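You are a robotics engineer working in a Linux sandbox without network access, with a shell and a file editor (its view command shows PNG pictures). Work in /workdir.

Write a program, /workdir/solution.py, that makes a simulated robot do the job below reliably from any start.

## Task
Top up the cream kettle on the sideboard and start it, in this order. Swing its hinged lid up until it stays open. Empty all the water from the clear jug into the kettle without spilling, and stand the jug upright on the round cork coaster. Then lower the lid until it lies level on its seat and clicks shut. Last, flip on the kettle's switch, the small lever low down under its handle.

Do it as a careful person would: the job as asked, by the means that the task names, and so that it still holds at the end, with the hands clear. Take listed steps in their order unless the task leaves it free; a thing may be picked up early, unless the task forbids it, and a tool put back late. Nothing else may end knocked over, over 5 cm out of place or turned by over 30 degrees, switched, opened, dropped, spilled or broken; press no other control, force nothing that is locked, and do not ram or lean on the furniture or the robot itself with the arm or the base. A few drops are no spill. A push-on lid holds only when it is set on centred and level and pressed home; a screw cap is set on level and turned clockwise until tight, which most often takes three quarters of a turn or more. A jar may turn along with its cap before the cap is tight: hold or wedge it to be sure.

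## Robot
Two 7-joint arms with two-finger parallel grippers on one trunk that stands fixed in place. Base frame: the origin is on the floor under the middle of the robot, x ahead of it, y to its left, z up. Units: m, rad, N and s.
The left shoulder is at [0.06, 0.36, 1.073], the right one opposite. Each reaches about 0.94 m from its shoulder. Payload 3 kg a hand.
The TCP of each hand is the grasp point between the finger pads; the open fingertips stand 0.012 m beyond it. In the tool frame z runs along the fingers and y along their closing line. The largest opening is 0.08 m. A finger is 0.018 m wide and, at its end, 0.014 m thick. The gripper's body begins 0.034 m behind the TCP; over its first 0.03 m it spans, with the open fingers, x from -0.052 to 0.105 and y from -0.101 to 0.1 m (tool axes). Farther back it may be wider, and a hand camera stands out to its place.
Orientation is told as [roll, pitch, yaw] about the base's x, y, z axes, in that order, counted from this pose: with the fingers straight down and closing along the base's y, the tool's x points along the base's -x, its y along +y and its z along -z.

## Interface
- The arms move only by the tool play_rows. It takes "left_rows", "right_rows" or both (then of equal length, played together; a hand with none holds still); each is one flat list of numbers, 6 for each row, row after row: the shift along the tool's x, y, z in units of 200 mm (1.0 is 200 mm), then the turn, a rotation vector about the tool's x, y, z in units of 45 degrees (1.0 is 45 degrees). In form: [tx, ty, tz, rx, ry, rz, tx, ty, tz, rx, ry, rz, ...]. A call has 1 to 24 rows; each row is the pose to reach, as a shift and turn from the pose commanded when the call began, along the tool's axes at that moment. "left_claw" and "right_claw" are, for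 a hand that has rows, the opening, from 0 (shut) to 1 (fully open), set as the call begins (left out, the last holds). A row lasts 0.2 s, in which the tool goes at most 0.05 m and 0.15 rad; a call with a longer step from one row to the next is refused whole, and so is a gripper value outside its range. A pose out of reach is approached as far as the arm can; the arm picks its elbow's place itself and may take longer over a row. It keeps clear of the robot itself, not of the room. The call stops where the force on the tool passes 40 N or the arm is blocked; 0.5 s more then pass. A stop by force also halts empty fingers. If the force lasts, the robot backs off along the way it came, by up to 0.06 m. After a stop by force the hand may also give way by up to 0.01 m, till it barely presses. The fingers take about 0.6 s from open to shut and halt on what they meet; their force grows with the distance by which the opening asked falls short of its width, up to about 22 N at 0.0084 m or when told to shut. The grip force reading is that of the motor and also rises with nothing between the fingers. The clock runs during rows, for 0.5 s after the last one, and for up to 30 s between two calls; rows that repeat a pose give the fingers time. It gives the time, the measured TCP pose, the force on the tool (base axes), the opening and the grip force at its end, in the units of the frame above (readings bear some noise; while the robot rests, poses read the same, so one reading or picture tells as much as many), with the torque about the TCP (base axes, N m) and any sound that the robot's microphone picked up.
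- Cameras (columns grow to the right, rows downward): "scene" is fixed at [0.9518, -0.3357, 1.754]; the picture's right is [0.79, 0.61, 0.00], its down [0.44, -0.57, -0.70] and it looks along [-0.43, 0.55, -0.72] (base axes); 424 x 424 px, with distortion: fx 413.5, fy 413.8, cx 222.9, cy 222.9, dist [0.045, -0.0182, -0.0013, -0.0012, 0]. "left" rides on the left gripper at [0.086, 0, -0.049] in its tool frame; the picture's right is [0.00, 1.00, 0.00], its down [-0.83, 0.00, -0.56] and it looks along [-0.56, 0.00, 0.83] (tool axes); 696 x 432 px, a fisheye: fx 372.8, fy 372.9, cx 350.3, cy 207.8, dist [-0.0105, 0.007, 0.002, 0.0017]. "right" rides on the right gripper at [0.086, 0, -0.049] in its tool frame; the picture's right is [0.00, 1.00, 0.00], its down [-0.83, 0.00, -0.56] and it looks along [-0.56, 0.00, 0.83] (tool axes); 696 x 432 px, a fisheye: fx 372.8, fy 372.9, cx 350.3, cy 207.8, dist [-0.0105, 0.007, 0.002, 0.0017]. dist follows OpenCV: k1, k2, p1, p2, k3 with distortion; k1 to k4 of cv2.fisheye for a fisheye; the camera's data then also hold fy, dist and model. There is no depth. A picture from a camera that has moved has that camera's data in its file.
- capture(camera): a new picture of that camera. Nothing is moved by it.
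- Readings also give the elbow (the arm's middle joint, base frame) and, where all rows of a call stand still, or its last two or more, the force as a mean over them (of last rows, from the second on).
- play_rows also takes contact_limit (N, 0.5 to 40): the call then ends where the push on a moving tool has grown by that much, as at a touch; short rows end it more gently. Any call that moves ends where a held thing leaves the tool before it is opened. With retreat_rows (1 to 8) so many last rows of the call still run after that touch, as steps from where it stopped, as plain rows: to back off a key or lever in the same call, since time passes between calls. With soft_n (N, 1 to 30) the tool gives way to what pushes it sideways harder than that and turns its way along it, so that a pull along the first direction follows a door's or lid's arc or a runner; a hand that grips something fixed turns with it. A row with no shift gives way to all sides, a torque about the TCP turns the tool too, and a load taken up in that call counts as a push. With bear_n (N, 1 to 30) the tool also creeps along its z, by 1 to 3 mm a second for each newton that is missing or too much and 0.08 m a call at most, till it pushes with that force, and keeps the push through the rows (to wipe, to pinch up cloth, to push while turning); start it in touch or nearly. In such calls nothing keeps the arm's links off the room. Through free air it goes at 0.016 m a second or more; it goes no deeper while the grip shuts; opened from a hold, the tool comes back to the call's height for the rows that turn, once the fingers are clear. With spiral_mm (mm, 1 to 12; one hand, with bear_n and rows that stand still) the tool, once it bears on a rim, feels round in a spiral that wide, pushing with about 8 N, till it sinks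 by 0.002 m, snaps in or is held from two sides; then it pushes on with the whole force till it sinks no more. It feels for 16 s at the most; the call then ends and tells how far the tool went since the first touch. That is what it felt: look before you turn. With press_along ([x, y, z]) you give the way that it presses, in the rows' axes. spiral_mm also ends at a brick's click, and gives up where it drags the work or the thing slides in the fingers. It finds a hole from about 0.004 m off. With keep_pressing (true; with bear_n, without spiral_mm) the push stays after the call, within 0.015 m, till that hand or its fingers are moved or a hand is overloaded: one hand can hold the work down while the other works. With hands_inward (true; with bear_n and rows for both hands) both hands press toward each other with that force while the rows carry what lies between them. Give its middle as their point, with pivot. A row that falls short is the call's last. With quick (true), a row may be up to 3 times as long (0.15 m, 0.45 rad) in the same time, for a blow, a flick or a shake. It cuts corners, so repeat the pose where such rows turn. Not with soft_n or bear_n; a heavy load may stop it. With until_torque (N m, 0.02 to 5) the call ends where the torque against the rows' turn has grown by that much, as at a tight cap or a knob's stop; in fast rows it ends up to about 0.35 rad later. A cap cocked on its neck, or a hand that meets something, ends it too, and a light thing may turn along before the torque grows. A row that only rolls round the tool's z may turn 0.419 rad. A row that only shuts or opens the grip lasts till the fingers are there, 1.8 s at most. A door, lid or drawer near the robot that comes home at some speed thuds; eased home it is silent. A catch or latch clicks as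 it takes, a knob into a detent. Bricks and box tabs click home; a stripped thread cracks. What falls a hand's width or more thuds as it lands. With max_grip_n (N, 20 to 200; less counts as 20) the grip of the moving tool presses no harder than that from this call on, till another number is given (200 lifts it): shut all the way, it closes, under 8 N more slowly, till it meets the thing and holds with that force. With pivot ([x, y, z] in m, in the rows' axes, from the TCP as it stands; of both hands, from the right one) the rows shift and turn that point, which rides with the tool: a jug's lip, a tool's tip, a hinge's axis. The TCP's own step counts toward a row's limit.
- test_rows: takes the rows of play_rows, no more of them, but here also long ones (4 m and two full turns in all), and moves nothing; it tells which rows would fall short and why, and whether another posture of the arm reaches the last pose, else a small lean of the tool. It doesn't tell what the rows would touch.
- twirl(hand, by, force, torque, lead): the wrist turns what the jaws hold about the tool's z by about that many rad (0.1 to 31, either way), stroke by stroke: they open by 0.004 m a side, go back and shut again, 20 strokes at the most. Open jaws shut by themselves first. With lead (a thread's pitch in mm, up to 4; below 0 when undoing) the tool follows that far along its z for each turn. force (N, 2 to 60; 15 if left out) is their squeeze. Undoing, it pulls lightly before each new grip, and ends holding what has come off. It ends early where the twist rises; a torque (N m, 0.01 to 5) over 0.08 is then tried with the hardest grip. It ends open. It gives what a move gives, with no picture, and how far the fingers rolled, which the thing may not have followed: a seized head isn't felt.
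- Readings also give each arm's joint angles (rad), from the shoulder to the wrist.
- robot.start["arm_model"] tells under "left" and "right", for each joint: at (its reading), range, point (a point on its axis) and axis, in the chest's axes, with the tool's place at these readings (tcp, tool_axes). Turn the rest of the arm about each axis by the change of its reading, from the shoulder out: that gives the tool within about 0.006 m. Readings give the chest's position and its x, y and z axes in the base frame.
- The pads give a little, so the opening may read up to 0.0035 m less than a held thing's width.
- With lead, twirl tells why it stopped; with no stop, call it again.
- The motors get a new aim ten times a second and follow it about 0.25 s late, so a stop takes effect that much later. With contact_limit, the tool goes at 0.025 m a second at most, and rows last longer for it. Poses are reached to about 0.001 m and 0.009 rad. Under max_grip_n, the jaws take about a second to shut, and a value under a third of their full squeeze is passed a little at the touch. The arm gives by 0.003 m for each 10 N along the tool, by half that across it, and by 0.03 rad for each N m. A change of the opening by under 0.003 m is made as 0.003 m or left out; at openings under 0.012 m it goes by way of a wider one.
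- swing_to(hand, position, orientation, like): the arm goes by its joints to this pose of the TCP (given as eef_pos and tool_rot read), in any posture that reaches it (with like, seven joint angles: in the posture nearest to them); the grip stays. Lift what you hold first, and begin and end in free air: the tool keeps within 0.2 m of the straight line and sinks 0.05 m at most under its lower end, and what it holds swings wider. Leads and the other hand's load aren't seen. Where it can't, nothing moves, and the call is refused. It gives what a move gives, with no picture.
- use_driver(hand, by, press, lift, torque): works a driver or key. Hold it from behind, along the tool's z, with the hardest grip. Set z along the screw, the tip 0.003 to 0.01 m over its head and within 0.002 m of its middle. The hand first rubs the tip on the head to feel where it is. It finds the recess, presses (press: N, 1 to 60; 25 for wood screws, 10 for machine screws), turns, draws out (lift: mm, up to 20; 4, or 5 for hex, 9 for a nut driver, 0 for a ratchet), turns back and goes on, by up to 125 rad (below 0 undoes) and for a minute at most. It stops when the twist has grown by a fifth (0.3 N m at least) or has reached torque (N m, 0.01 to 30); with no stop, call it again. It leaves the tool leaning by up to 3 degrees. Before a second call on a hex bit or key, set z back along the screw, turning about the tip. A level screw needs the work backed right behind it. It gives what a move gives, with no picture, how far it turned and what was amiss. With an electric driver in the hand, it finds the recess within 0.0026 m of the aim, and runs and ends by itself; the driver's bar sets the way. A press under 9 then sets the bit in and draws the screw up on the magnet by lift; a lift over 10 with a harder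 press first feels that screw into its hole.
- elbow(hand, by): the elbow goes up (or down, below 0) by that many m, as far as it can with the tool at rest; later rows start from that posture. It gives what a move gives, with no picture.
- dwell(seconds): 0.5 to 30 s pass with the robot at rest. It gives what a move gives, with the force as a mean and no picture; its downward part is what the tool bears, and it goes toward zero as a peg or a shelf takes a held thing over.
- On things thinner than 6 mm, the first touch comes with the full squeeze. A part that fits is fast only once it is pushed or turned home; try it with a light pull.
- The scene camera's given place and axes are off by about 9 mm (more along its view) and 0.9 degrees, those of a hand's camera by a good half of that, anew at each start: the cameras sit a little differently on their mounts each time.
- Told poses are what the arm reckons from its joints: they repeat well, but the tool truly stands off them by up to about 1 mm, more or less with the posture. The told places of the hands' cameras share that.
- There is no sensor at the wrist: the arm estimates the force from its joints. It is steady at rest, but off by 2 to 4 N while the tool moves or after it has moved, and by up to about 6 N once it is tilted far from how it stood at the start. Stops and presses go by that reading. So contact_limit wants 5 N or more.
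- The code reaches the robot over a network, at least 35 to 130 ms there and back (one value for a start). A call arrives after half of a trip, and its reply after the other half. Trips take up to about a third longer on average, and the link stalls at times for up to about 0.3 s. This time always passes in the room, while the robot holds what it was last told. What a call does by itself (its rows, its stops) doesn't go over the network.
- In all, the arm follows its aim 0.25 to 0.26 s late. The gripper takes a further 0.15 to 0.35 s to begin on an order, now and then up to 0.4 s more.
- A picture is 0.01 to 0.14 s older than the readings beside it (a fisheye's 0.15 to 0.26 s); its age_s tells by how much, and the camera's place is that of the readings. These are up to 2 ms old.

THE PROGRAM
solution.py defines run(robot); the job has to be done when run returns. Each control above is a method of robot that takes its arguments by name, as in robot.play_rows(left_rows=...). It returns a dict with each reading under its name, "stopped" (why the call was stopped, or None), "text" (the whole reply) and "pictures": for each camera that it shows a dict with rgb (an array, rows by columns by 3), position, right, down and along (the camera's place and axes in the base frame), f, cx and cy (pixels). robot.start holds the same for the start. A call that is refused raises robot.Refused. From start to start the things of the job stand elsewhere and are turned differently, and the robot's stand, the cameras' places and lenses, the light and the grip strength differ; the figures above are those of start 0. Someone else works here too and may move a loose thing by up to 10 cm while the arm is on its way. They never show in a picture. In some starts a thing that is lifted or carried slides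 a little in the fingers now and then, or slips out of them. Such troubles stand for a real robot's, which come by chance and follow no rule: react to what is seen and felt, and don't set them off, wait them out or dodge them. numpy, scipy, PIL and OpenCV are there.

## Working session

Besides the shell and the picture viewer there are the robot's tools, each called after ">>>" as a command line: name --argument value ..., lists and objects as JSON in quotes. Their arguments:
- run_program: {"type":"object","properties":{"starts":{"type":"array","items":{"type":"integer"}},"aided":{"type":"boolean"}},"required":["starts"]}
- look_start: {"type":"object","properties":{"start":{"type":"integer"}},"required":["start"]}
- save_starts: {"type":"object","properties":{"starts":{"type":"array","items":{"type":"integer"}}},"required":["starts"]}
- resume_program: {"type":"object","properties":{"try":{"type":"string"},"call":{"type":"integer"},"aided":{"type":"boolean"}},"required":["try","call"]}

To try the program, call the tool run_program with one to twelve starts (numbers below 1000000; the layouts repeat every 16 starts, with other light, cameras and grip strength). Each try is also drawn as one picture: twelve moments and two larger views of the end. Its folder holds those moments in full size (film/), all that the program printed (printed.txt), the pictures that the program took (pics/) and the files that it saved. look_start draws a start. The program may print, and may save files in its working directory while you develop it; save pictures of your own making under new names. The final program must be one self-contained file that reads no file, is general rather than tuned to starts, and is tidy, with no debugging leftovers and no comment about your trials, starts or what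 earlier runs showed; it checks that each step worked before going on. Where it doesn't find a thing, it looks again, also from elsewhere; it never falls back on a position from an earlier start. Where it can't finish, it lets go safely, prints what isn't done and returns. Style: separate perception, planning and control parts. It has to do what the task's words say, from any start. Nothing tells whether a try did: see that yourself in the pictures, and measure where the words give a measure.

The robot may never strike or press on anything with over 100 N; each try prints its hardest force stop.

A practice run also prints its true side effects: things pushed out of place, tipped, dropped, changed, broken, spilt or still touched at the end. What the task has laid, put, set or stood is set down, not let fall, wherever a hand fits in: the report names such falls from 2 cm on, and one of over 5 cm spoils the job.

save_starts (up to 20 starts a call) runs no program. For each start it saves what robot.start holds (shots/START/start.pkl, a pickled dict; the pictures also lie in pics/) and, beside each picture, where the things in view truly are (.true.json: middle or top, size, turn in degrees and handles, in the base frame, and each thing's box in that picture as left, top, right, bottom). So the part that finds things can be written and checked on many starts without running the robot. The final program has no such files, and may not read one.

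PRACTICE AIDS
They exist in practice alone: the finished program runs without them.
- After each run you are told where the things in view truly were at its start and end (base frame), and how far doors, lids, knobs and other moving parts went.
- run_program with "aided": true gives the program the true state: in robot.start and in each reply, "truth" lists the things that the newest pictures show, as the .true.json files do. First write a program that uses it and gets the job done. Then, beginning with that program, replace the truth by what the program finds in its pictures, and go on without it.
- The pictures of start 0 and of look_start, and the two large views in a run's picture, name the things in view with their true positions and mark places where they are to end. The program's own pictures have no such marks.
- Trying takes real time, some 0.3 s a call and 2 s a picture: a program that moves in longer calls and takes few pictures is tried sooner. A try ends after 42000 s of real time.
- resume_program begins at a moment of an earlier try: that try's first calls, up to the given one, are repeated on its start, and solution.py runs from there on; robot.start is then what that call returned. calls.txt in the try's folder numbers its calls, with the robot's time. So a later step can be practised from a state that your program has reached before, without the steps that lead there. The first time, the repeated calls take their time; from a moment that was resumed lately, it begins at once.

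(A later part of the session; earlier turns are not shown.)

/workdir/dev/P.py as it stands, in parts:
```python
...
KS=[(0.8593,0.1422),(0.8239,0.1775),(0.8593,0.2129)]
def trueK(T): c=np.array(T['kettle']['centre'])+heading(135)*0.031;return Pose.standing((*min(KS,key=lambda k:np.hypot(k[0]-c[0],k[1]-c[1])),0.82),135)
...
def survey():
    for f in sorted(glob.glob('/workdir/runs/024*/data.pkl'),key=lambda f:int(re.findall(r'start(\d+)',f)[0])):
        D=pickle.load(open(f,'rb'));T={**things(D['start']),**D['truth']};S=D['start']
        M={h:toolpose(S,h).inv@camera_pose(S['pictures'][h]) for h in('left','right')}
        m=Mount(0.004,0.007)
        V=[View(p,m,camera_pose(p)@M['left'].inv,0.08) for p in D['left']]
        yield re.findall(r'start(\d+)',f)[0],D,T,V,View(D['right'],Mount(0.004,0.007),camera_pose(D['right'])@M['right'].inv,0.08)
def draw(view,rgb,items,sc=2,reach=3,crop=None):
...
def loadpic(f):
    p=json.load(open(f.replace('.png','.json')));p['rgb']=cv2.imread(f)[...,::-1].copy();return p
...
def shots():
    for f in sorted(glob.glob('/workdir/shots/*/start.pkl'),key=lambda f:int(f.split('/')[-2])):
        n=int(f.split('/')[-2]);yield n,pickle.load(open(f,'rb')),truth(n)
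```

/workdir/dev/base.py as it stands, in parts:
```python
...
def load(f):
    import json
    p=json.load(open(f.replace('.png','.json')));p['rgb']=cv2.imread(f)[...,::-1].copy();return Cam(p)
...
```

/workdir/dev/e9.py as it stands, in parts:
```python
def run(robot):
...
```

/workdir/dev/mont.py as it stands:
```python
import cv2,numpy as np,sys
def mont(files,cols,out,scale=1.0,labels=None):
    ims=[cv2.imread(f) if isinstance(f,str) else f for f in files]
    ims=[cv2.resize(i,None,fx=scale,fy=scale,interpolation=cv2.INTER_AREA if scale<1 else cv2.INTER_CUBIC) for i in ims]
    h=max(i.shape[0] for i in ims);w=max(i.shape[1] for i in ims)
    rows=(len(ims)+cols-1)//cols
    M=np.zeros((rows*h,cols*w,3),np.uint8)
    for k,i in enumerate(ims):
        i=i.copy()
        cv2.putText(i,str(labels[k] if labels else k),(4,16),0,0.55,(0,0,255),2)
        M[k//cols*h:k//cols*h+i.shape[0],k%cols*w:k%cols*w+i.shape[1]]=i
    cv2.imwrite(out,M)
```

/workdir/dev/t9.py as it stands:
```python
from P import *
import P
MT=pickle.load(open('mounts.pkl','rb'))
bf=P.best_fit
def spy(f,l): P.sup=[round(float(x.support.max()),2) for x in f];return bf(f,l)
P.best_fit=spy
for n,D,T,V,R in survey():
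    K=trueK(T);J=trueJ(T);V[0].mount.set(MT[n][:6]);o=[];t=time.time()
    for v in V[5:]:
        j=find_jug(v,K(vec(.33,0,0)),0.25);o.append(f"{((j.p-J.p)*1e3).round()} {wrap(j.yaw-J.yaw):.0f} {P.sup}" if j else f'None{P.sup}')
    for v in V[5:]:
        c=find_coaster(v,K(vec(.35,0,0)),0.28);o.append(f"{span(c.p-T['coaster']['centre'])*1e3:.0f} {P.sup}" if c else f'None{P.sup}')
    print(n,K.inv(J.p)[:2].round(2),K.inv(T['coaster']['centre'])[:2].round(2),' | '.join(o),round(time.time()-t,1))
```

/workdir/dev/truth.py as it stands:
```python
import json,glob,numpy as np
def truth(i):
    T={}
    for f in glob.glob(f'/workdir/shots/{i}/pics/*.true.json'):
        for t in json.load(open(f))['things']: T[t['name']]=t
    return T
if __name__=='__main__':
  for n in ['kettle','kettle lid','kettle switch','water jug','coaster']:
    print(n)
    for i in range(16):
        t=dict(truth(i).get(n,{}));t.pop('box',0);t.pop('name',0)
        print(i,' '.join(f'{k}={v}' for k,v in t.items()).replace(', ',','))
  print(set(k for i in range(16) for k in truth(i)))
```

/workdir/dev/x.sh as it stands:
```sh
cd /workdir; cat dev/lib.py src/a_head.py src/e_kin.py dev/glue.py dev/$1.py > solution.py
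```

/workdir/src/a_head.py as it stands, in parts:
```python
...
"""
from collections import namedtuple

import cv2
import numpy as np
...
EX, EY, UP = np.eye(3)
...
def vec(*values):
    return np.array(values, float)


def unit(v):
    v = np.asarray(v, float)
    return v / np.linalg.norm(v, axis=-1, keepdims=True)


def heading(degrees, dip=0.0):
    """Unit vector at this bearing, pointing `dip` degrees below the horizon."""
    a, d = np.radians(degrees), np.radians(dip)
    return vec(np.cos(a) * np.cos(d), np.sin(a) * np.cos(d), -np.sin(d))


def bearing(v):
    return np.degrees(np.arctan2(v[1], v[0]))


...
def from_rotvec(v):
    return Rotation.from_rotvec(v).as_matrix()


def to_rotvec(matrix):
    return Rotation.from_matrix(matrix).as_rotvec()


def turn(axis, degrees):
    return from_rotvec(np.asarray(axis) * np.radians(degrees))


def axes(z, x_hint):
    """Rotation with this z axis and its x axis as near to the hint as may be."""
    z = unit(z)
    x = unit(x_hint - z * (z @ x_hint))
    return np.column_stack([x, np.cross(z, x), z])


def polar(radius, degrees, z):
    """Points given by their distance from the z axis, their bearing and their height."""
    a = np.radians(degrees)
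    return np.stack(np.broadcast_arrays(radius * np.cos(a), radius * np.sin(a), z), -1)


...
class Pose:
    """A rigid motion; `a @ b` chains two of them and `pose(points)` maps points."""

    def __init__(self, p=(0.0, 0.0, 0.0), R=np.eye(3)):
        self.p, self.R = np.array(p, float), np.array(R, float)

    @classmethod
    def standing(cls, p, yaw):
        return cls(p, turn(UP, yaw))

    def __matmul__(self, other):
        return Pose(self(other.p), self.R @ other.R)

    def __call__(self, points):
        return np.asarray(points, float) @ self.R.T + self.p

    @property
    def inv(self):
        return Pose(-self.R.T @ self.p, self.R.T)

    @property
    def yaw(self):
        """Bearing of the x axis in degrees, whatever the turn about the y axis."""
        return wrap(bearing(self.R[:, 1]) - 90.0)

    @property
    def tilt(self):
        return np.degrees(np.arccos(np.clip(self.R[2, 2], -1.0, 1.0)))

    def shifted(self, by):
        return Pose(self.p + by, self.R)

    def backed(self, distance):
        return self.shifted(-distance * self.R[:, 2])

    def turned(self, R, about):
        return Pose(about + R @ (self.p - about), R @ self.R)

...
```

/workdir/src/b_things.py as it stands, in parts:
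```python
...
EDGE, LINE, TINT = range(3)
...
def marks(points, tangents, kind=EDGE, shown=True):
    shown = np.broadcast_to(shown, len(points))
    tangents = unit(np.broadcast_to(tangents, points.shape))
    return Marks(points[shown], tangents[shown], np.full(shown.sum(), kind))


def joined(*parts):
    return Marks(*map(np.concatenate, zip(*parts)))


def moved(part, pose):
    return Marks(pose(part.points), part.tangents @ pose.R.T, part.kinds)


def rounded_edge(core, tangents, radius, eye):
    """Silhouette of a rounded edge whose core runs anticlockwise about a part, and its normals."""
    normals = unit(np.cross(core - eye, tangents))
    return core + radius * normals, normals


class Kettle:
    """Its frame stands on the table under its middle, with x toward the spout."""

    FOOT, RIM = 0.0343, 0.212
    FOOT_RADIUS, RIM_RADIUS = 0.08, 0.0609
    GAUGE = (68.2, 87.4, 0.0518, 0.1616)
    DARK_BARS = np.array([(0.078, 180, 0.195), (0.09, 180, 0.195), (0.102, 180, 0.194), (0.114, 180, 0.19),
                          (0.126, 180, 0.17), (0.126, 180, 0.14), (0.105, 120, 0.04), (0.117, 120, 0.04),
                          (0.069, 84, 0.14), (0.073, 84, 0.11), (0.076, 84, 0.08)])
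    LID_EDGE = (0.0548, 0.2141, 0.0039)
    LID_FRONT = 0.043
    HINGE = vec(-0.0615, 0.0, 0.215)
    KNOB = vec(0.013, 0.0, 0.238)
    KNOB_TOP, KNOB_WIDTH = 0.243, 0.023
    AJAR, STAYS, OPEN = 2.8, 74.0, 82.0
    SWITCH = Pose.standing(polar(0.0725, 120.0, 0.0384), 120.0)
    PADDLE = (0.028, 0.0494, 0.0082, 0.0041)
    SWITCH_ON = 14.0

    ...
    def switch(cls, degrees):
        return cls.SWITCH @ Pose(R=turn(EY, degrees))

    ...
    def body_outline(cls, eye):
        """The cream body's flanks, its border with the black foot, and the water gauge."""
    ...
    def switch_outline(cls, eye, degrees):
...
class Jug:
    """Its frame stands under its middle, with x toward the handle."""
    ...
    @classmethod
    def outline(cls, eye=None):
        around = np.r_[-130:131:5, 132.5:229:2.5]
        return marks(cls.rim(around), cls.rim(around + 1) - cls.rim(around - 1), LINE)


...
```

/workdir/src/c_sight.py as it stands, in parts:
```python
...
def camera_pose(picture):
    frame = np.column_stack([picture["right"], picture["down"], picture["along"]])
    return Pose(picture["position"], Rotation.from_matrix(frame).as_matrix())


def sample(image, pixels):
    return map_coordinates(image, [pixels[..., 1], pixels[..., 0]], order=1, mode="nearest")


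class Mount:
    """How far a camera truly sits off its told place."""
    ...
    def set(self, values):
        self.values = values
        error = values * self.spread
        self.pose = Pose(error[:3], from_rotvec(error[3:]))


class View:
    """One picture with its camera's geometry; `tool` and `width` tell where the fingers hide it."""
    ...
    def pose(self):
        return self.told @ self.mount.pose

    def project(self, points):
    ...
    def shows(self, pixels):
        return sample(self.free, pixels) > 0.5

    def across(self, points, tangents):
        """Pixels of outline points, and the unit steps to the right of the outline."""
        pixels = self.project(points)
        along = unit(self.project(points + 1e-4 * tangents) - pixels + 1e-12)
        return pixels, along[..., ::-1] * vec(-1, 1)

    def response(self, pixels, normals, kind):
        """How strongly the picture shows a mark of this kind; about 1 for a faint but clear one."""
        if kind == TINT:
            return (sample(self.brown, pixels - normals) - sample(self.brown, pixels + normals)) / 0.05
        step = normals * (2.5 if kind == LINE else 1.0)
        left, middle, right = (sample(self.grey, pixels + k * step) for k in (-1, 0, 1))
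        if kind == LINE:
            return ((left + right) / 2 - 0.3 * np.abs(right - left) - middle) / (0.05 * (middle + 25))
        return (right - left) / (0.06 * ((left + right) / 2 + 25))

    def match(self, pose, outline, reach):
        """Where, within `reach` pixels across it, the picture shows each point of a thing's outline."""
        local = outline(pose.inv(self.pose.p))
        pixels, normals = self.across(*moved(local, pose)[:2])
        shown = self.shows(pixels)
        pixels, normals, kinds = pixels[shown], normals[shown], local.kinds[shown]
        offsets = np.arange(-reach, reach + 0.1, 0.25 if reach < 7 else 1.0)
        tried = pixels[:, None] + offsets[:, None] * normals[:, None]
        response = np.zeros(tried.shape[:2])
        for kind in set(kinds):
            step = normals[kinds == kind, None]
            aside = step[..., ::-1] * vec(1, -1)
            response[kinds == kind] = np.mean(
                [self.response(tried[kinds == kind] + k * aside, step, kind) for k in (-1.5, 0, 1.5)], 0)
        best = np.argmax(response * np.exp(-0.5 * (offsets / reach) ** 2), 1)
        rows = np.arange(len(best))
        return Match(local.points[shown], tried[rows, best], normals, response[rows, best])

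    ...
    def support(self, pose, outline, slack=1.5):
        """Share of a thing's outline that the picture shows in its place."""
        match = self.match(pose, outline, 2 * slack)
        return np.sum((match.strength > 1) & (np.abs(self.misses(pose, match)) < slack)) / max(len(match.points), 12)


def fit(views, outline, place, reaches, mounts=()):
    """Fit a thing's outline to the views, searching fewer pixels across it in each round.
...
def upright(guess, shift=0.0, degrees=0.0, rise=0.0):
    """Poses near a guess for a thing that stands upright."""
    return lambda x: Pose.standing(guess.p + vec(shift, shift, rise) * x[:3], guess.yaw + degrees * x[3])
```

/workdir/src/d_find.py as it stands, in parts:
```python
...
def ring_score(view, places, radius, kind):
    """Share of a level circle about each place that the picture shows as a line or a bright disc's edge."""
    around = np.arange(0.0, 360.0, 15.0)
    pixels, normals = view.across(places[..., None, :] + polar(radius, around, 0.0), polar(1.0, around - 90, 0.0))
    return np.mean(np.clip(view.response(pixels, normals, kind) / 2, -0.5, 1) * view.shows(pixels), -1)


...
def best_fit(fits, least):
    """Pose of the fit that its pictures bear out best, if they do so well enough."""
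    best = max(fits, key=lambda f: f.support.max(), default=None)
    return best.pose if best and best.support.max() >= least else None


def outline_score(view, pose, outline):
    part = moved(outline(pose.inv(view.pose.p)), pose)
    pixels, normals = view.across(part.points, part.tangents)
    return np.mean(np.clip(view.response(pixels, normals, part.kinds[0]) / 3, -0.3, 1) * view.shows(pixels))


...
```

View /workdir/dev/a.png

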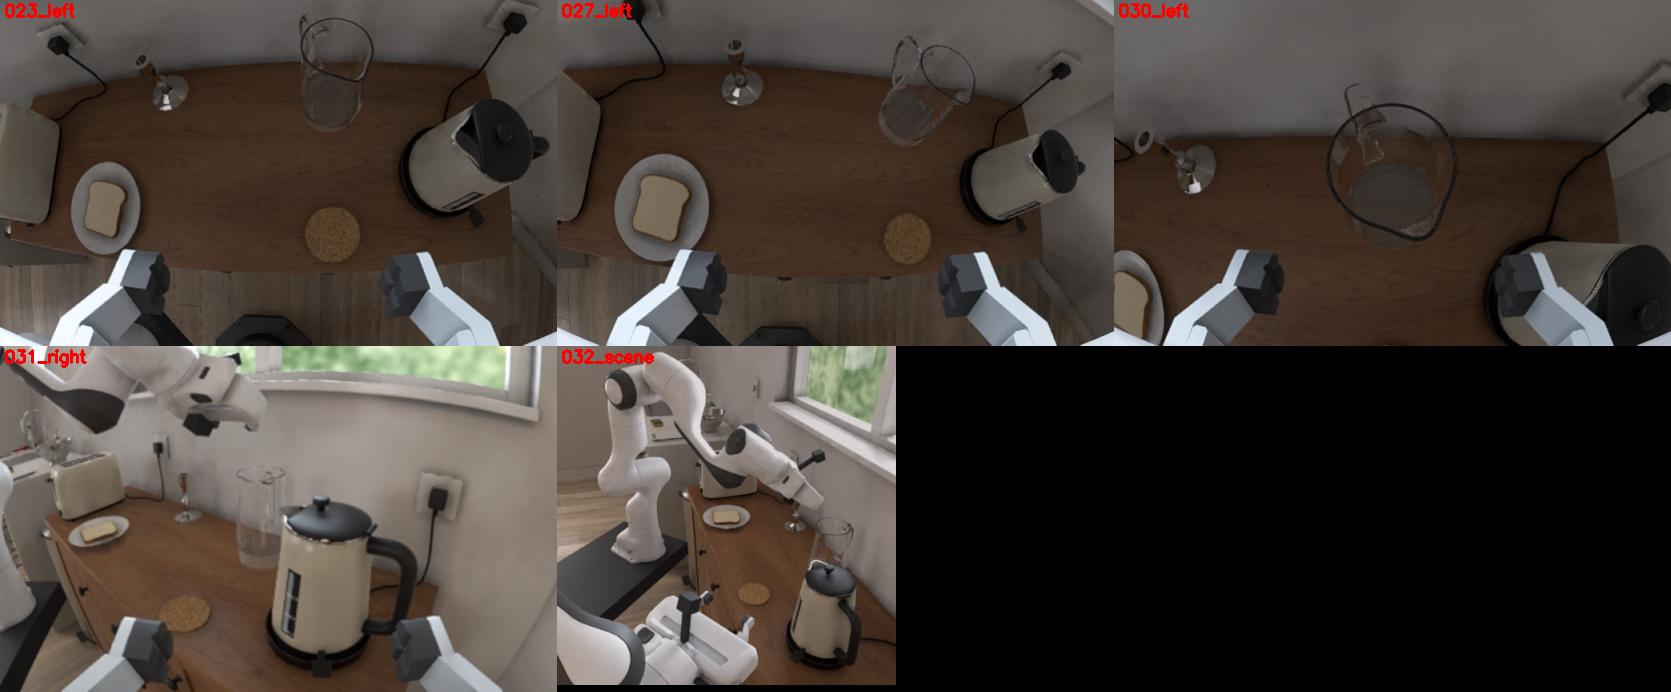

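```bash
cd /workdir && python3 - <<'EOF'
def sub(f,a,b):
    s=open(f).read();assert a in s,a;open(f,'w').write(s.replace(a,b))
f='src/c_sight.py'
sub(f,'''    def response(self, pixels, normals, kind):
        """How strongly the picture shows a mark of this kind; about 1 for a faint but clear one."""''','''    def pixels_per_mm(self, points):
        return 1e-3 * self.focal[0] / np.linalg.norm(points - self.pose.p, axis=-1, keepdims=True)

    def response(self, pixels, normals, scales, kind):
        """How strongly the picture shows a mark of this kind; about 1 for a faint but clear one."""''')
sub(f,"(2.5 if kind == LINE else 1.0)","(np.maximum(2.5, 2.5 * scales) if kind == LINE else 1.0)")
sub(f,'''        """Pixels of outline points, and the unit steps to the right of the outline."""''','''        """Pixels of outline points, the unit steps to the right of the outline, and pixels per mm."""''')
sub(f,'''        return pixels, along[..., ::-1] * vec(-1, 1)

    def pixels_per_mm(self, points):
        return 1e-3 * self.focal[0] / np.linalg.norm(points - self.pose.p, axis=-1, keepdims=True)
''','''        scales = 1e-3 * self.focal[0] / np.linalg.norm(points - self.pose.p, axis=-1, keepdims=True)
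        return pixels, along[..., ::-1] * vec(-1, 1), scales
''')
s=open(f).read();i=s.index("        pixels, normals = self.across(*moved");j=s.index("        best = np.argmax")
s=s[:i]+'''        pixels, normals, scales = self.across(*moved(local, pose)[:2])
        shown = self.shows(pixels)
        pixels, normals, scales, kinds = pixels[shown], normals[shown], scales[shown], local.kinds[shown]
        offsets = np.arange(-reach, reach + 0.1, 0.25 if reach < 7 else 1.0)
        tried = pixels[:, None] + offsets[:, None] * normals[:, None]
        response = np.zeros(tried.shape[:2])
        for kind in set(kinds):
            which = kinds == kind
            step = normals[which, None]
            for aside in (-1.5, 0.0, 1.5):
                beside = tried[which] + aside * step[..., ::-1] * vec(1, -1)
                response[which] += self.response(beside, step, scales[which, None], kind) / 3
'''+s[j:]
open(f,'w').write(s)
f='src/d_find.py'
sub(f,'''    pixels, normals = view.across(places[..., None, :] + polar(radius, around, 0.0), polar(1.0, around - 90, 0.0))
    return np.mean(np.clip(view.response(pixels, normals, kind) / 2, -0.5, 1) * view.shows(pixels), -1)
''','''    points = places[..., None, :] + polar(radius, around, 0.0)
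    pixels, normals, scales = view.across(points, polar(1.0, around - 90, 0.0))
    response = np.max([view.response(pixels + mm * scales * normals, normals, scales, kind) for mm in (-0.7, 0.7)], 0)
    return np.mean(np.clip(response / 2, -0.5, 1) * view.shows(pixels), -1)
''')
sub(f,'''    part = moved(outline(pose.inv(view.pose.p)), pose)
    pixels, normals = view.across(part.points, part.tangents)
    return np.mean(np.clip(view.response(pixels, normals, part.kinds[0]) / 3, -0.3, 1) * view.shows(pixels))
''','''    """How well, up to 1, the picture shows an outline of one kind exactly at this pose."""
    part = moved(outline(pose.inv(view.pose.p)), pose)
    pixels, normals, scales = view.across(part.points, part.tangents)
    response = view.response(pixels, normals, scales, part.kinds[0])
    return np.mean(np.maximum(response / (np.abs(response) + 3), -0.2) * view.shows(pixels))
''')
open(f,'a').write('''

def find_held_jug(view, expected, grip):
    """The jug in the fingers, which may have swung about the grip point and slid a little."""
    def near(guess):
        return lambda x: guess.turned(from_rotvec(0.1 * x[3:]), grip).shifted(0.005 * x[:3])

    guesses = [expected.turned(turn(expected.R[:, 1], sag), grip).shifted(slide * expected.R[:, 2])
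               for sag in (0, -7, 7, -14, 14) for slide in (0.0, -0.015, 0.015)]
    return best_fit([fit([view], Jug.outline, near(guess), (14, 8, 4, 3)) for guess in guesses], 0.65)


def find_angle(view, kettle, outline, angles):
    """The angle at which the picture shows the kettle's lid or switch."""
    scores = [outline_score(view, kettle, partial(outline, degrees=angle)) for angle in angles]
    return angles[np.argmax(scores)] if max(scores) > 0.3 else None


def find_wall(views, kettle):
    """The longest straight border behind the kettle between the brown top and something grey."""
    yaws = bearing(-kettle.p) - 90 + np.arange(-80.0, 81.0)[:, None, None]
    distances = np.arange(0.1, 0.5, 0.005)[:, None]
    points = kettle.p + polar(np.arange(-0.7, 0.7, 0.025), yaws, 0.0) - polar(distances, yaws + 90, 0.0)
    score = 0.0
    for view in views:
        near, far = (view.project(points + polar(step, yaws + 90, 0.0)) for step in (0.02, -0.02))
        step = np.clip(sample(view.brown, near) - sample(view.brown, far), 0.0, 0.2)
        score = np.maximum(score, step * view.shows(near) * view.shows(far))
    row, column = np.unravel_index(np.argmax(cv2.GaussianBlur(score.sum(-1), (0, 0), 2)), score.shape[:2])
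    yaw = yaws[row, 0, 0]
    return Pose.standing(kettle.p - distances[column, 0] * heading(yaw + 90), yaw)
''')
sub('src/a_head.py',"from collections import namedtuple\n","from collections import namedtuple\nfrom functools import partial\n")
f='src/b_things.py'
s=open(f).read();i=s.index("    @classmethod\n    def lid_outline");j=s.index("    @classmethod\n    def switch_outline")
s=s[:i]+'''    @classmethod
    def lid_outline(cls, eye, degrees):
        """The edges of the dark lid and its knob, where the room lies behind them."""
        lid = cls.lid(degrees)
        eye = lid.inv(eye)
        radius, z, rounding = cls.LID_EDGE
        around = np.r_[58:160:4, 202:303:4]
        core, tangents = polar(radius, around, z), polar(1.0, around + 90, 0.0)
        if degrees > 30:
            front = vec(cls.LID_FRONT - rounding, 0, z) + np.linspace(-0.028, 0.028, 14)[:, None] * EY
            core, tangents = np.vstack([core, front]), np.vstack([tangents, np.tile(EY, (14, 1))])
        tangents = tangents * np.sign(eye[2] - z)
        points, normals = rounded_edge(core, tangents, rounding, eye)
        shown = (normals[:, 2] < 0.85) & (normals[:, 2] > (-1.0 if degrees > 30 else 0.05))
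        edge = marks(points, tangents, EDGE, shown)
        around = bearing(eye - cls.KNOB) + np.arange(95, 266, 12)
        tangents = polar(1.0, around + 90, 0.0)
        points, _ = rounded_edge(cls.KNOB + polar(0.0082, around, 0.001), tangents, 0.004, eye)
        return moved(joined(edge, marks(points, tangents, EDGE, 0.0 < unit(eye - cls.KNOB)[2] < 0.45)), lid)

'''+s[j:]
s+='''class Wall:
    """Its frame lies on the top's back edge, with y into the room."""

    SILL_HEIGHT, SILL_DEPTH = 0.35, 0.05

    @staticmethod
    def outline(eye):
        return marks(np.arange(-0.7, 0.7, 0.02)[:, None] * EX, EX, TINT)


'''
s=s.replace("eye=None","eye")
open(f,'w').write(s)
EOF
cd dev; python3 t9.py | cut -c1-170 | tail -5; cat > t10.py <<'EOF'
from P import *
import P
MT=pickle.load(open('mounts.pkl','rb'))
for n,D,T,V,R in survey():
    K=trueK(T);sc=View(D['start']['pictures']['scene'],Mount(.007,.012))
    W=find_wall([sc,V[3]],K);V[0].mount.set(MT[n][:6]);W2=fit(V[5:7],Wall.outline,upright(W,0.03,5),(25,10,4))
    out=lambda eye:joined(Kettle.body_outline(eye),Kettle.lid_outline(eye,0),Kettle.switch_outline(eye,0))
    G=fit([R],out,upright(K),(20,10,5,3),[R.mount])
    A=np.arange(-3,90,.25);s=np.array([outline_score(R,K,partial(Kettle.lid_outline,degrees=a)) for a in A])
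    B=np.arange(-8,22,1.);Kl=fit([V[2]],Kettle.body_outline,upright(K,.005,1,.003),(5,3)).pose;s2=np.array([outline_score(V[2],Kl,partial(Kettle.switch_outline,degrees=a)) for a in B])
    print(n,'wall',K.inv(W.p)[1].round(3),W.yaw.round(),K.inv(W2.pose.p)[1].round(3),W2.pose.yaw.round(1),G.support,'lid',A[s.argmax()],s.max().round(2),s[A>10].max().round(2),'sw',B[s2.argmax()],s2.max().round(2),s2[B>8].max().round(2))
ims=[draw(R,D['right']['rgb'],[(K,partial(Kettle.lid_outline,degrees=0))],sc=3,crop=460)]
for run,K in(('023_start1',Pose.standing((*KS[0],.82),135)),('023_start3',Pose.standing((*KS[1],.82),135))):
    fs=sorted(glob.glob(f'../runs/{run}/pics/0[5-9]*_right.png'))[:6];m=Mount(.004,.007)
    LOOP=Pose((0.103,0,0.12),turn(EY,10)@turn(UP,-13)@turn(EX,8)@axes(-EY,UP)).backed(0.002)
    CAM=Pose((0.086,0,-0.049),np.column_stack([[0,1,0],unit([-0.826,0,-0.563]),unit([-0.563,0,0.826])]))
    for i,f in enumerate(fs):
        p=loadpic(f);R=View(p,m);k=int(f.split('/')[-1][:3]);tool=camera_pose(loadpic(f.replace(f'{k:03d}_right',f'{k+1:03d}_left')))@CAM.inv
        if i==0: fit([R],Kettle.body_outline,upright(K),(20,10,5,3),[m])
        s=np.array([outline_score(R,K,partial(Kettle.lid_outline,degrees=a)) for a in A]);t=time.time()
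        e=tool@LOOP.inv@Pose().turned(turn(UP,-10)@turn(EY,-3),LOOP.p);J=find_held_jug(R,e,tool.p)
        print(run,k,'lid',A[s.argmax()],s.max().round(2),s[A<70].max().round(2),J and (K.inv(J(vec(.025,0,.105)))*1e3).round(),J and round(J.tilt),J and (K.inv(J(Jug.LIP))*1e3).round(),J and R.support(J,Jug.outline).round(2),round(time.time()-t,1))
        if i<5 or run[-1]=='1': ims.append(draw(R,p['rgb'],[(K,partial(Kettle.lid_outline,degrees=A[s.argmax()])),(J or e,Jug.outline)],sc=3,crop=460))
mont(ims,4,'a.png')
EOF
python3 t10.py; grep -h "^pour F\|away" ../runs/023_start3/printed.txt
```

```text
9 [0.25 0.08] [ 0.36 -0.15] [ 2.  1. -2.] -0 [1.0, 0.61, 0.72] | None[0.68, 0.57, 0.45] | [ 2.  1. -0.] 0 [1.0, 0.54, 0.43] | 2 [1.0, 0.31, 0.33, 0.29] | 1 [1.0, 0.44, 0.
12 [ 0.22 -0.14] [0.22 0.11] [0. 1. 0.] 1 [1.0, 0.53, 0.68] | [0. 1. 1.] 1 [1.0, 0.61, 0.58] | [ 1.  1. -1.] 0 [1.0, 0.28, 0.91] | 1 [1.0, 0.31, 0.33, 0.33] | 1 [1.0, 0.2
13 [0.23 0.11] [0.46 0.07] [ 0.  1. -1.] -0 [1.0, 0.53, 0.4] | None[0.53, 0.49, 0.37] | [-0.  1.  0.] -1 [1.0, 0.55, 0.46] | 3 [1.0, 0.51, 0.4, 0.33, 0.29] | 2 [1.0, 0.35
14 [0.36 0.04] [ 0.43 -0.14] [-1. -1. -1.] -0 [0.99, 0.55, 0.34] | [-1. -2.  1.] 0 [1.0, 0.47, 0.48] | [-1. -2. -1.] 1 [0.98, 0.58, 0.38] | 1 [1.0, 0.31] | 1 [1.0, 0.27, 
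15 [0.23 0.01] [0.43 0.01] [0. 1. 0.] 0 [1.0, 0.52, 0.47] | [ 1.  1. -0.] -0 [0.87, 0.56, 0.48] | [ 1.  1. -0.] 0 [1.0, 0.52, 0.5] | 2 [1.0, 0.44, 0.35, 0.33] | 2 [1.0, 0
0 wall -0.25 136.0 -0.247 135.1 [0.847] lid -3.0 0.58 0.16 sw 3.0 0.44 0.25
1 wall -0.253 141.0 -0.249 135.0 [0.825] lid -3.0 0.6 0.17 sw 4.0 0.5 0.3
2 wall -0.24 138.0 -0.247 135.0 [0.831] lid -3.0 0.64 0.16 sw 3.0 0.47 0.27
4 wall -0.25 134.0 -0.248 135.0 [0.832] lid -3.0 0.59 0.21 sw 2.0 0.51 0.25
5 wall -0.26 135.0 -0.248 135.0 [0.838] lid -3.0 0.62 0.18 sw 2.0 0.52 0.27
7 wall -0.25 136.0 -0.249 135.0 [0.854] lid -3.0 0.55 0.16 sw 3.0 0.47 0.28
8 wall -0.245 133.0 -0.248 134.8 [0.847] lid -3.0 0.62 0.15 sw 2.0 0.48 0.26
9 wall -0.23 136.0 -0.249 135.0 [0.861] lid -3.0 0.61 0.19 sw 1.0 0.46 0.23
12 wall -0.255 135.0 -0.248 134.9 [0.803] lid -3.0 0.59 0.2 sw 2.0 0.5 0.21
13 wall -0.25 134.0 -0.249 134.9 [0.818] lid -3.0 0.65 0.16 sw 1.0 0.47 0.19
14 wall -0.245 137.0 -0.247 135.0 [0.861] lid -3.0 0.65 0.19 sw 2.0 0.45 0.2
15 wall -0.25 136.0 -0.247 134.8 [0.912] lid -0.5 0.65 0.18 sw 3.0 0.51 0.29
023_start1 51 lid 81.75 0.57 0.09 [176. -38. 273.] 42 [ 42. -32. 295.] 0.84 0.5
023_start1 54 lid 81.75 0.57 0.09 [157. -33. 294.] 65 [ 25. -31. 260.] 0.89 0.5
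023_start1 58 lid 81.75 0.55 0.12 [151. -34. 307.] 75 [ 27. -33. 250.] 0.96 0.5
023_start1 61 lid 81.75 0.57 0.14 [140. -29. 323.] 85 [ 28. -28. 245.] 0.9 0.5
023_start1 65 lid 81.75 0.57 0.12 [126. -24. 339.] 95 [ 28. -25. 244.] 0.87 0.5
023_start1 68 lid 81.75 0.56 0.1 [ 94. -19. 363.] 110 [ 25. -29. 246.] 0.72 0.6
023_start3 51 lid 81.75 0.6 0.1 [173. -33. 279.] 42 [ 39. -16. 300.] 0.88 0.5
023_start3 54 lid 82.0 0.59 0.11 [156. -31. 297.] 68 [ 27. -17. 255.] 0.98 0.5
023_start3 58 lid 82.0 0.59 0.11 [150. -29. 311.] 79 [ 31. -19. 245.] 0.96 0.5
023_start3 61 lid 82.0 0.6 0.11 [138. -25. 326.] 89 [ 32. -18. 241.] 0.91 0.5
023_start3 65 lid 81.75 0.61 0.11 [124. -22. 342.] 99 [ 34. -20. 239.] 0.89 0.5
023_start3 68 lid 82.0 0.6 0.09 [ 94. -17. 366.] 116 [ 37. -20. 243.] 0.75 0.5
away [-1.   0.2  1.8] 0.0399 lid 81.9 [0.846, 0.154] -44.0 0
pour F -2,1,-11 w0.015 c 171,-34,277 yaw 129.0 tilt 40 z 0.961 h 12,1,0 c -40,68,13 
pour F -1,2,-9 w0.0145 c 157,-32,295 yaw 135.0 tilt 68 z 0.993 h 12,1,1 c -37,70,14 
pour F -1,1,-11 w0.0145 c 151,-31,308 yaw 143.0 tilt 79 z 1.019 h 13,0,1 c -36,70,13 
pour F -2,2,-10 w0.0145 c 141,-28,324 yaw -151.0 tilt 89 z 1.053 h 12,0,0 c -36,70,13 
pour F -1,0,-7 w0.0145 c 126,-26,340 yaw -74.0 tilt 99 z 1.053 h 12,-0,1 c -36,70,14 
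pour F -1,1,-7 w0.0145 c 96,-21,364 yaw -62.0 tilt 116 z 1.055 h 13,-1,1 c -35,70,14 
```

View /workdir/dev/a.png

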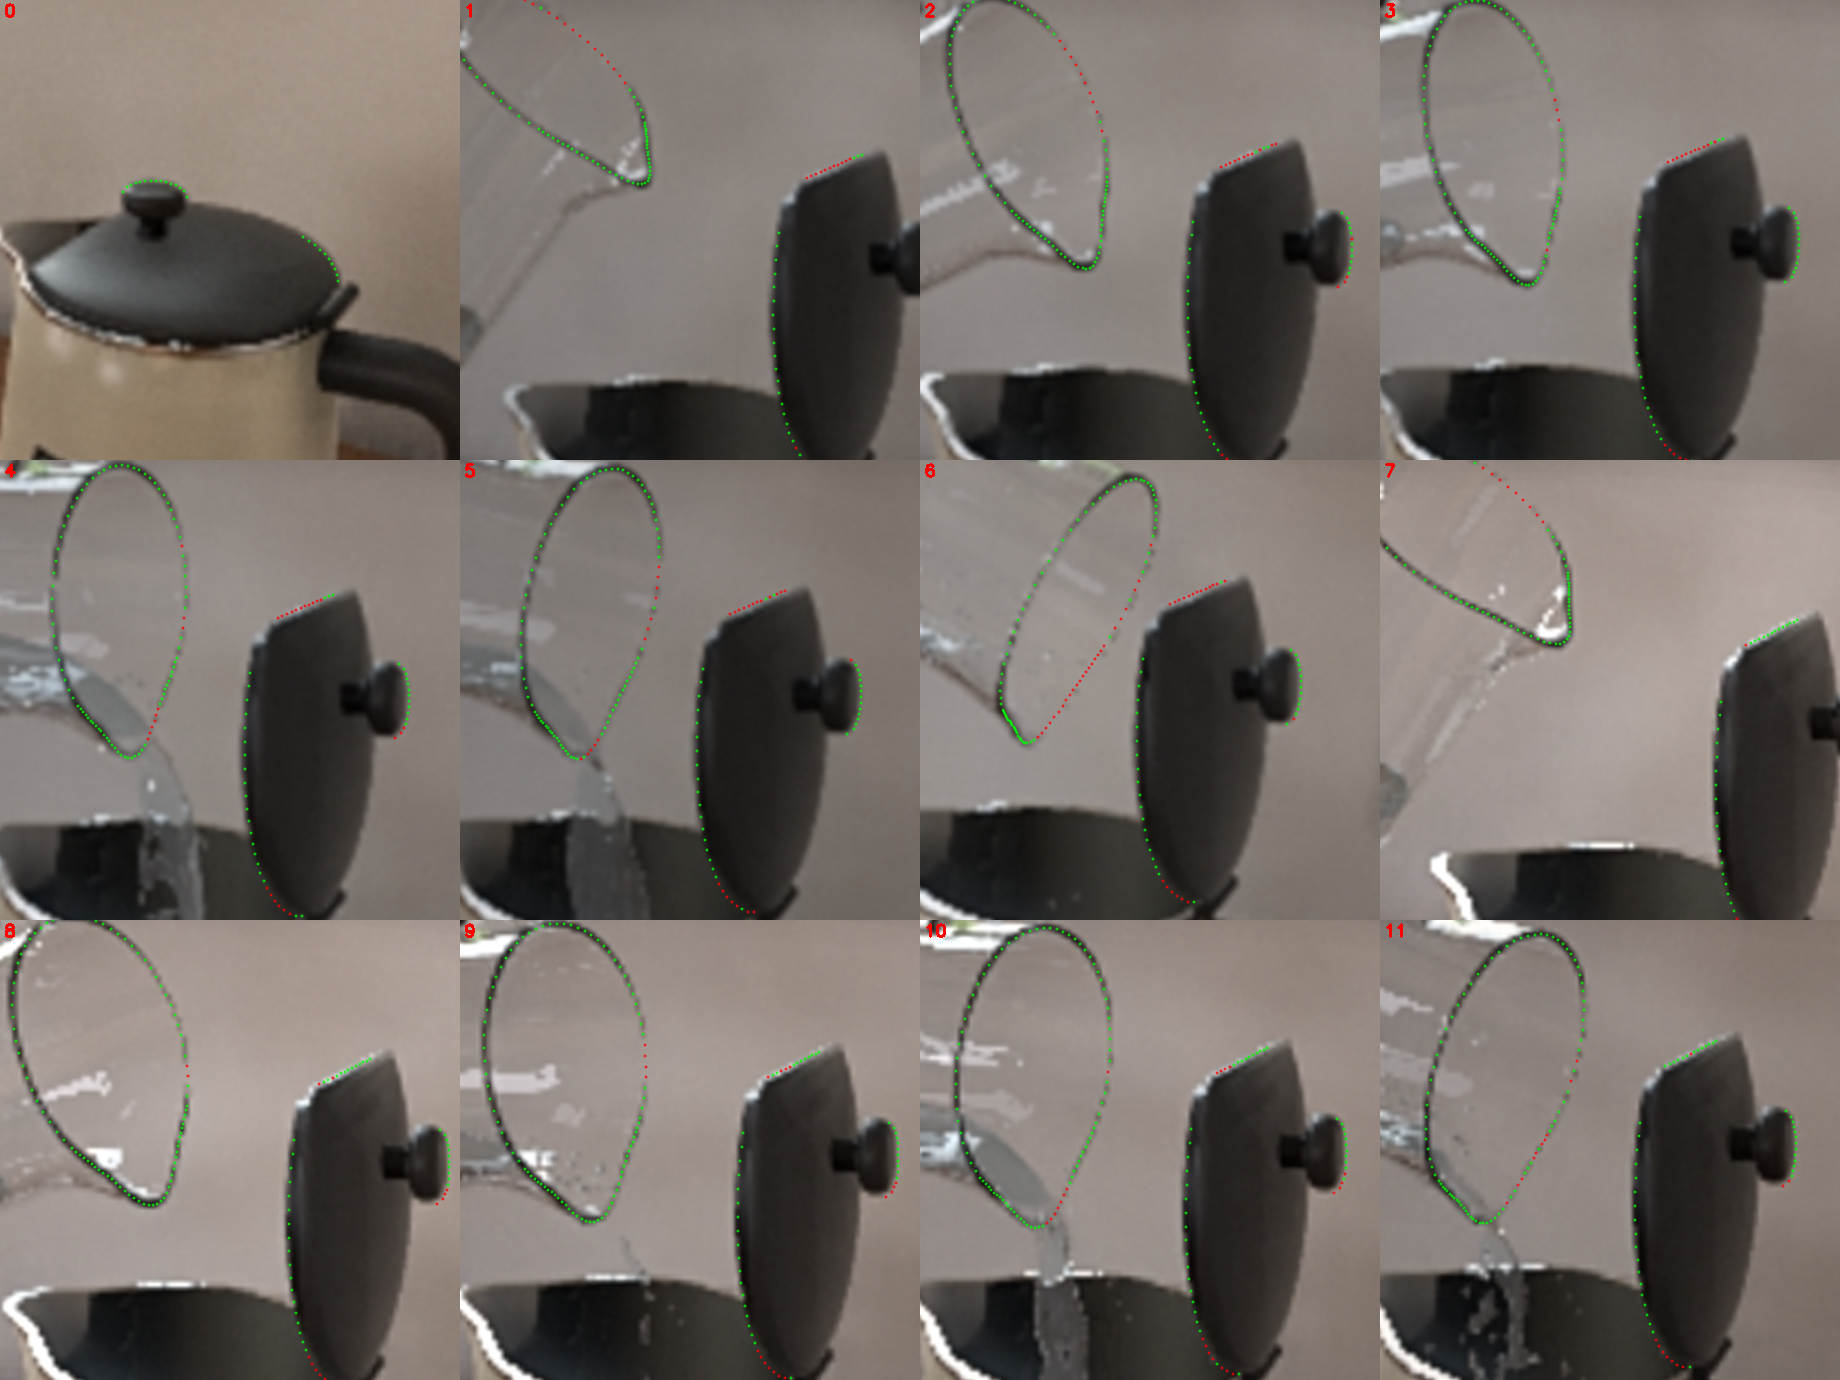

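```bash
cd /workdir && sed -i 's/cls.KNOB + polar(0.0082, around, 0.001), tangents, 0.004/cls.KNOB + polar(0.007, around, 0.0), tangents, 0.004/; s/LID_FRONT = 0.043/LID_FRONT = 0.0415/' src/b_things.py && cd dev && python3 t10.py | head -12 && cat > t11.py <<'EOF'
from P import *
ims=[]
for run,K in(('023_start1',Pose.standing((*KS[0],.82),135)),('023_start3',Pose.standing((*KS[1],.82),135))):
    LOOP=Pose((0.103,0,0.12),turn(EY,10)@turn(UP,-13)@turn(EX,8)@axes(-EY,UP)).backed(0.002)
    CAM=Pose((0.086,0,-0.049),np.column_stack([[0,1,0],unit([-0.826,0,-0.563]),unit([-0.563,0,0.826])]))
    L=lambda n:loadpic(f'../runs/{run}/pics/{n}.png')
    R=View(L('072_right'),Mount(.004,.007));S=View(L('073_scene'),Mount(.007,.012));tool=camera_pose(L('069_left'))@CAM.inv;Lv=View(L('069_left'),Mount(1,1))
    for v in(R,S): print(fit([v],Kettle.body_outline,upright(K),(20,10,5,3),[v.mount]).support)
    e=tool@LOOP.inv@Pose().turned(turn(UP,-10)@turn(EY,-3),LOOP.p);J=find_held_jug(R,e,tool.p)
    print(K.inv(J(Jug.LIP)),K.inv(e(Jug.LIP)),np.degrees(to_rotvec((LOOP@tool.inv@J).R)),(J.inv(tool.p)))
    ims+=[draw(S,L('073_scene')['rgb'],[(J,Jug.outline),(K,Kettle.body_outline)],sc=4,crop=620),draw(S,L('073_scene')['rgb'],[(e,Jug.outline),(K,Kettle.body_outline)],sc=4,crop=620),draw(Lv,L('069_left')['rgb'],[(J,Jug.outline)],sc=2,crop=620)]
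mont(ims,3,'a.png',0.85)
EOF
python3 t11.py
```

```text
0 wall -0.25 136.0 -0.247 135.1 [0.832] lid -3.0 0.64 0.15 sw 3.0 0.44 0.25
1 wall -0.253 141.0 -0.249 135.0 [0.832] lid -3.0 0.65 0.17 sw 4.0 0.5 0.3
2 wall -0.24 138.0 -0.247 135.0 [0.831] lid -3.0 0.68 0.15 sw 3.0 0.47 0.27
4 wall -0.25 134.0 -0.248 135.0 [0.839] lid -3.0 0.65 0.2 sw 2.0 0.51 0.25
5 wall -0.26 135.0 -0.248 135.0 [0.838] lid -3.0 0.67 0.2 sw 2.0 0.52 0.27
7 wall -0.25 136.0 -0.249 135.0 [0.832] lid -3.0 0.65 0.14 sw 3.0 0.47 0.28
8 wall -0.245 133.0 -0.248 134.8 [0.839] lid -3.0 0.69 0.15 sw 2.0 0.48 0.26
9 wall -0.23 136.0 -0.249 135.0 [0.868] lid -2.75 0.65 0.19 sw 1.0 0.46 0.23
12 wall -0.255 135.0 -0.248 134.9 [0.803] lid -3.0 0.64 0.18 sw 2.0 0.5 0.21
13 wall -0.25 134.0 -0.249 134.9 [0.825] lid -3.0 0.69 0.16 sw 1.0 0.47 0.19
14 wall -0.245 137.0 -0.247 135.0 [0.869] lid -2.5 0.67 0.17 sw 2.0 0.45 0.2
15 wall -0.25 136.0 -0.247 134.8 [0.912] lid 0.25 0.66 0.14 sw 3.0 0.51 0.29
[0.957]
[0.379]
[ 0.026 -0.026  0.246] [ 0.033 -0.01   0.24 ] [ 7.337 -1.036 -5.735] [ 0.101 -0.004  0.125]
[0.968]
[0.909]
[ 0.038 -0.019  0.243] [ 0.032 -0.003  0.239] [ 1.908 -5.768 -5.23 ] [ 0.099 -0.001  0.122]
```

View /workdir/dev/a.png

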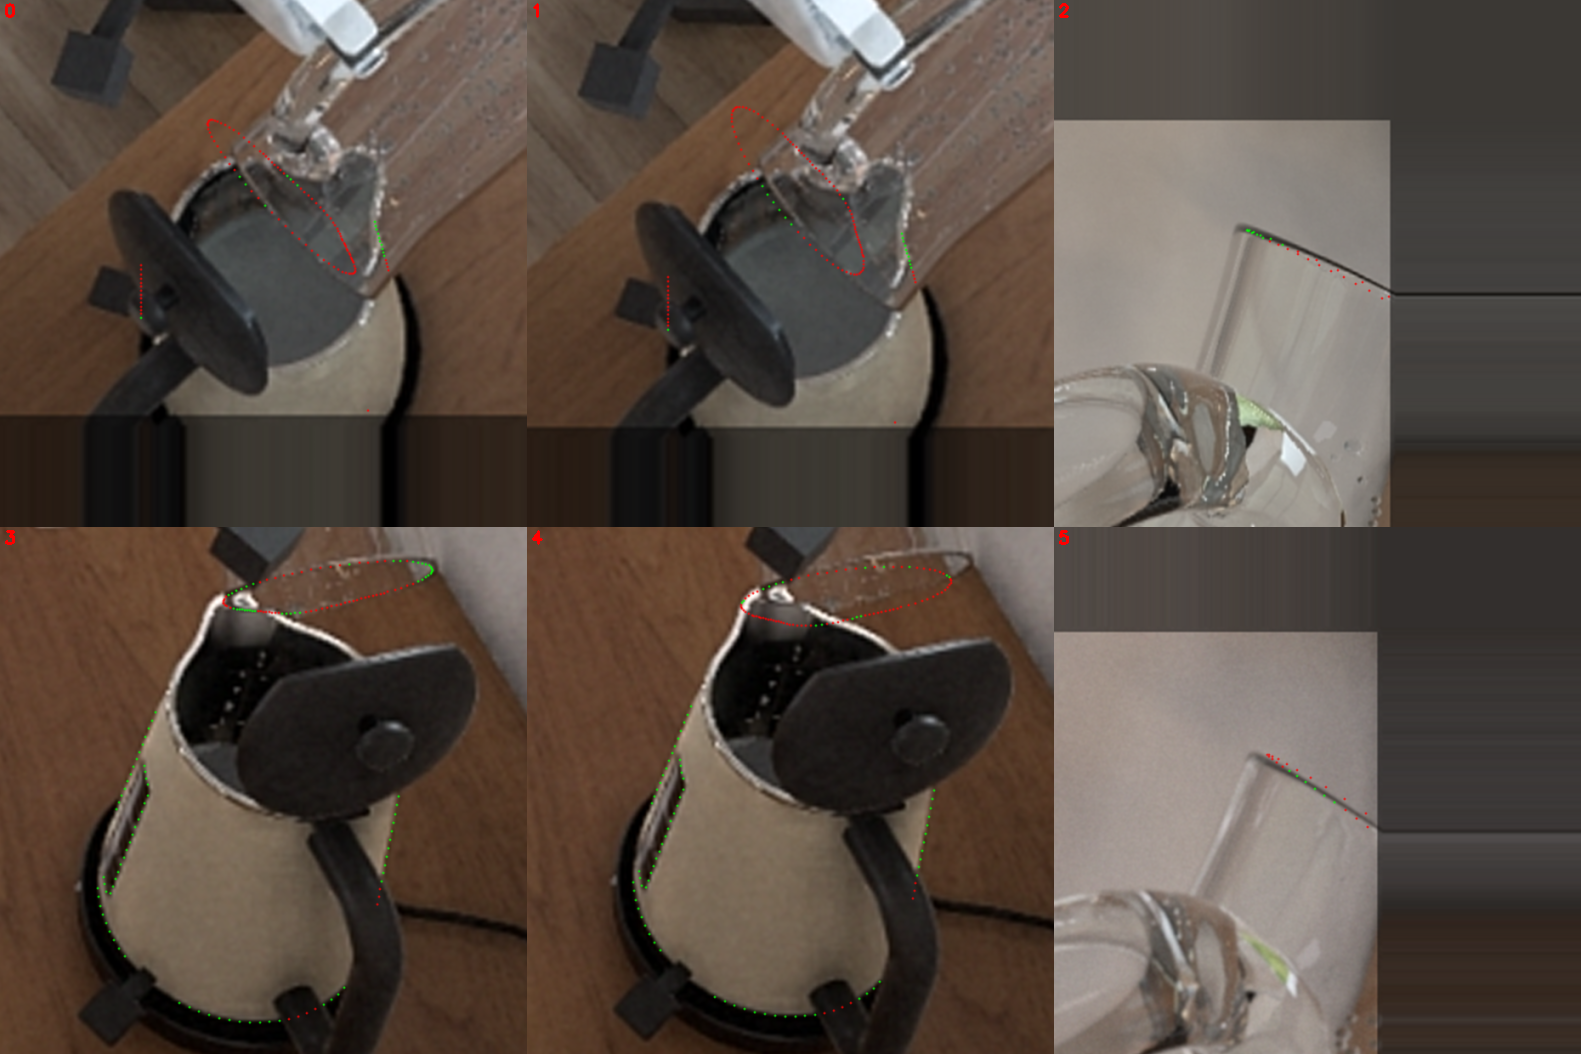

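```bash
cd /workdir/dev && cat > t12.py <<'EOF'
from P import *
out=lambda eye:joined(Kettle.body_outline(eye),Kettle.lid_outline(eye,0))
sets=[(0,1,2,3,4,5),(2,3,4),(1,2,3,4),(0,1,2,3),(0,2,3,4)]
E=[];Z=[]
for n,D,T,V,R in survey():
    K=trueK(T);r=[]
    for s in sets:
        V[0].mount.set(np.zeros(6));F=fit([V[i] for i in s],out,upright(K.shifted(vec(.005,-.005,0)),0.02,10),(20,10,5,3,3),[V[0].mount]);r.append(np.r_[K.inv(F.pose.p)[:2]*1e3,F.pose.yaw-135])
    V[0].mount.set(np.zeros(6));F=fit(V[:5],out,upright(K.shifted(vec(.005,-.005,0)),0.02,10,0.01),(20,10,5,3,3),[V[0].mount]);Z.append(K.inv(F.pose.p)*1e3)
    E.append(r)
E=np.array(E)
for k,s in enumerate(sets): print(s,'vs truth',np.sqrt((E[:,k]**2).mean(0)),'vs all',np.sqrt(((E[:,k]-E[:,0])**2).mean(0)),np.abs(E[:,k]-E[:,0]).max(0))
print(np.array(Z).T.round(1))
for n,S,T in shots():
    if n%3==0: print(n,S['chest position'],S['left_eef_pos'],S['right_eef_pos'],S['left_tool_rot'],T['kettle lid']['now'])
EOF
python3 t12.py
```

```text
(0, 1, 2, 3, 4, 5) vs truth [0.948 0.909 0.237] vs all [0. 0. 0.] [0. 0. 0.]
(2, 3, 4) vs truth [1.054 0.876 0.213] vs all [0.168 0.142 0.179] [0.313 0.319 0.389]
(1, 2, 3, 4) vs truth [1.023 0.88  0.283] vs all [0.16  0.12  0.154] [0.282 0.259 0.296]
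(0, 1, 2, 3) vs truth [0.999 0.912 0.224] vs all [0.16  0.168 0.157] [0.329 0.421 0.332]
(0, 2, 3, 4) vs truth [1.021 0.88  0.276] vs all [0.117 0.105 0.131] [0.25  0.227 0.277]
[[ 1.4  0.8  0.7 -0.7  0.3  1.3 -1.2  0.6  1.   1.6 -0.9  0.7]
 [ 0.9 -0.   0.4  1.2  0.4 -1.5  0.4 -1.3 -0.7 -0.7  1.2  1.3]
 [ 1.   0.7  0.3  0.7  0.8 -0.3 -0.1  0.2 -0.7  1.   0.4  0.2]]
0 [-0.0002, 0.0002, 1.073] [0.4055, 0.2654, 1.4061] [0.4745, -0.1039, 1.3279] [0.0, 0.002, 0.0] -0.0
3 [-0.0001, -0.0, 1.0729] [0.4195, 0.3579, 1.3261] [0.4832, -0.043, 1.3291] [-0.002, 0.002, 0.004] -0.0
6 [0.0001, -0.0001, 1.073] [0.5358, 0.3728, 1.3691] [0.4097, -0.0316, 1.3482] [0.0, 0.002, 0.0] -0.0
9 [-0.0, -0.0, 1.0729] [0.5192, 0.398, 1.3878] [0.4808, -0.0624, 1.315] [0.0, 0.0, 0.001] -0.0
12 [0.0001, 0.0, 1.073] [0.4459, 0.3699, 1.4043] [0.5056, -0.1104, 1.3286] [0.0, 0.002, 0.0] -0.0
15 [0.0001, -0.0001, 1.0731] [0.3626, 0.3223, 1.4076] [0.4797, -0.0715, 1.3399] [0.002, 0.0, -0.002] -0.0
18 [-0.0001, 0.0001, 1.0731] [0.4901, 0.4352, 1.3802] [0.4053, -0.066, 1.3664] [0.0, 0.0, -0.001] -0.0
21 [-0.0, -0.0, 1.0729] [0.5305, 0.3299, 1.3204] [0.3975, -0.1025, 1.387] [0.002, 0.0, 0.0] -0.0
24 [-0.0001, 0.0001, 1.0729] [0.4357, 0.3123, 1.3199] [0.4854, -0.0105, 1.302] [0.0, 0.0, 0.0] -0.0
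27 [-0.0001, -0.0002, 1.0729] [0.4839, 0.44, 1.358] [0.4097, -0.0238, 1.3545] [0.0, -0.002, 0.0] -0.0
30 [-0.0001, 0.0002, 1.073] [0.5818, 0.3615, 1.3388] [0.3975, -0.1035, 1.395] [0.0, 0.0, 0.0] -0.0
33 [-0.0, 0.0001, 1.073] [0.5048, 0.3641, 1.3655] [0.4751, -0.0984, 1.3643] [0.0, 0.0, 0.002] -0.0
```

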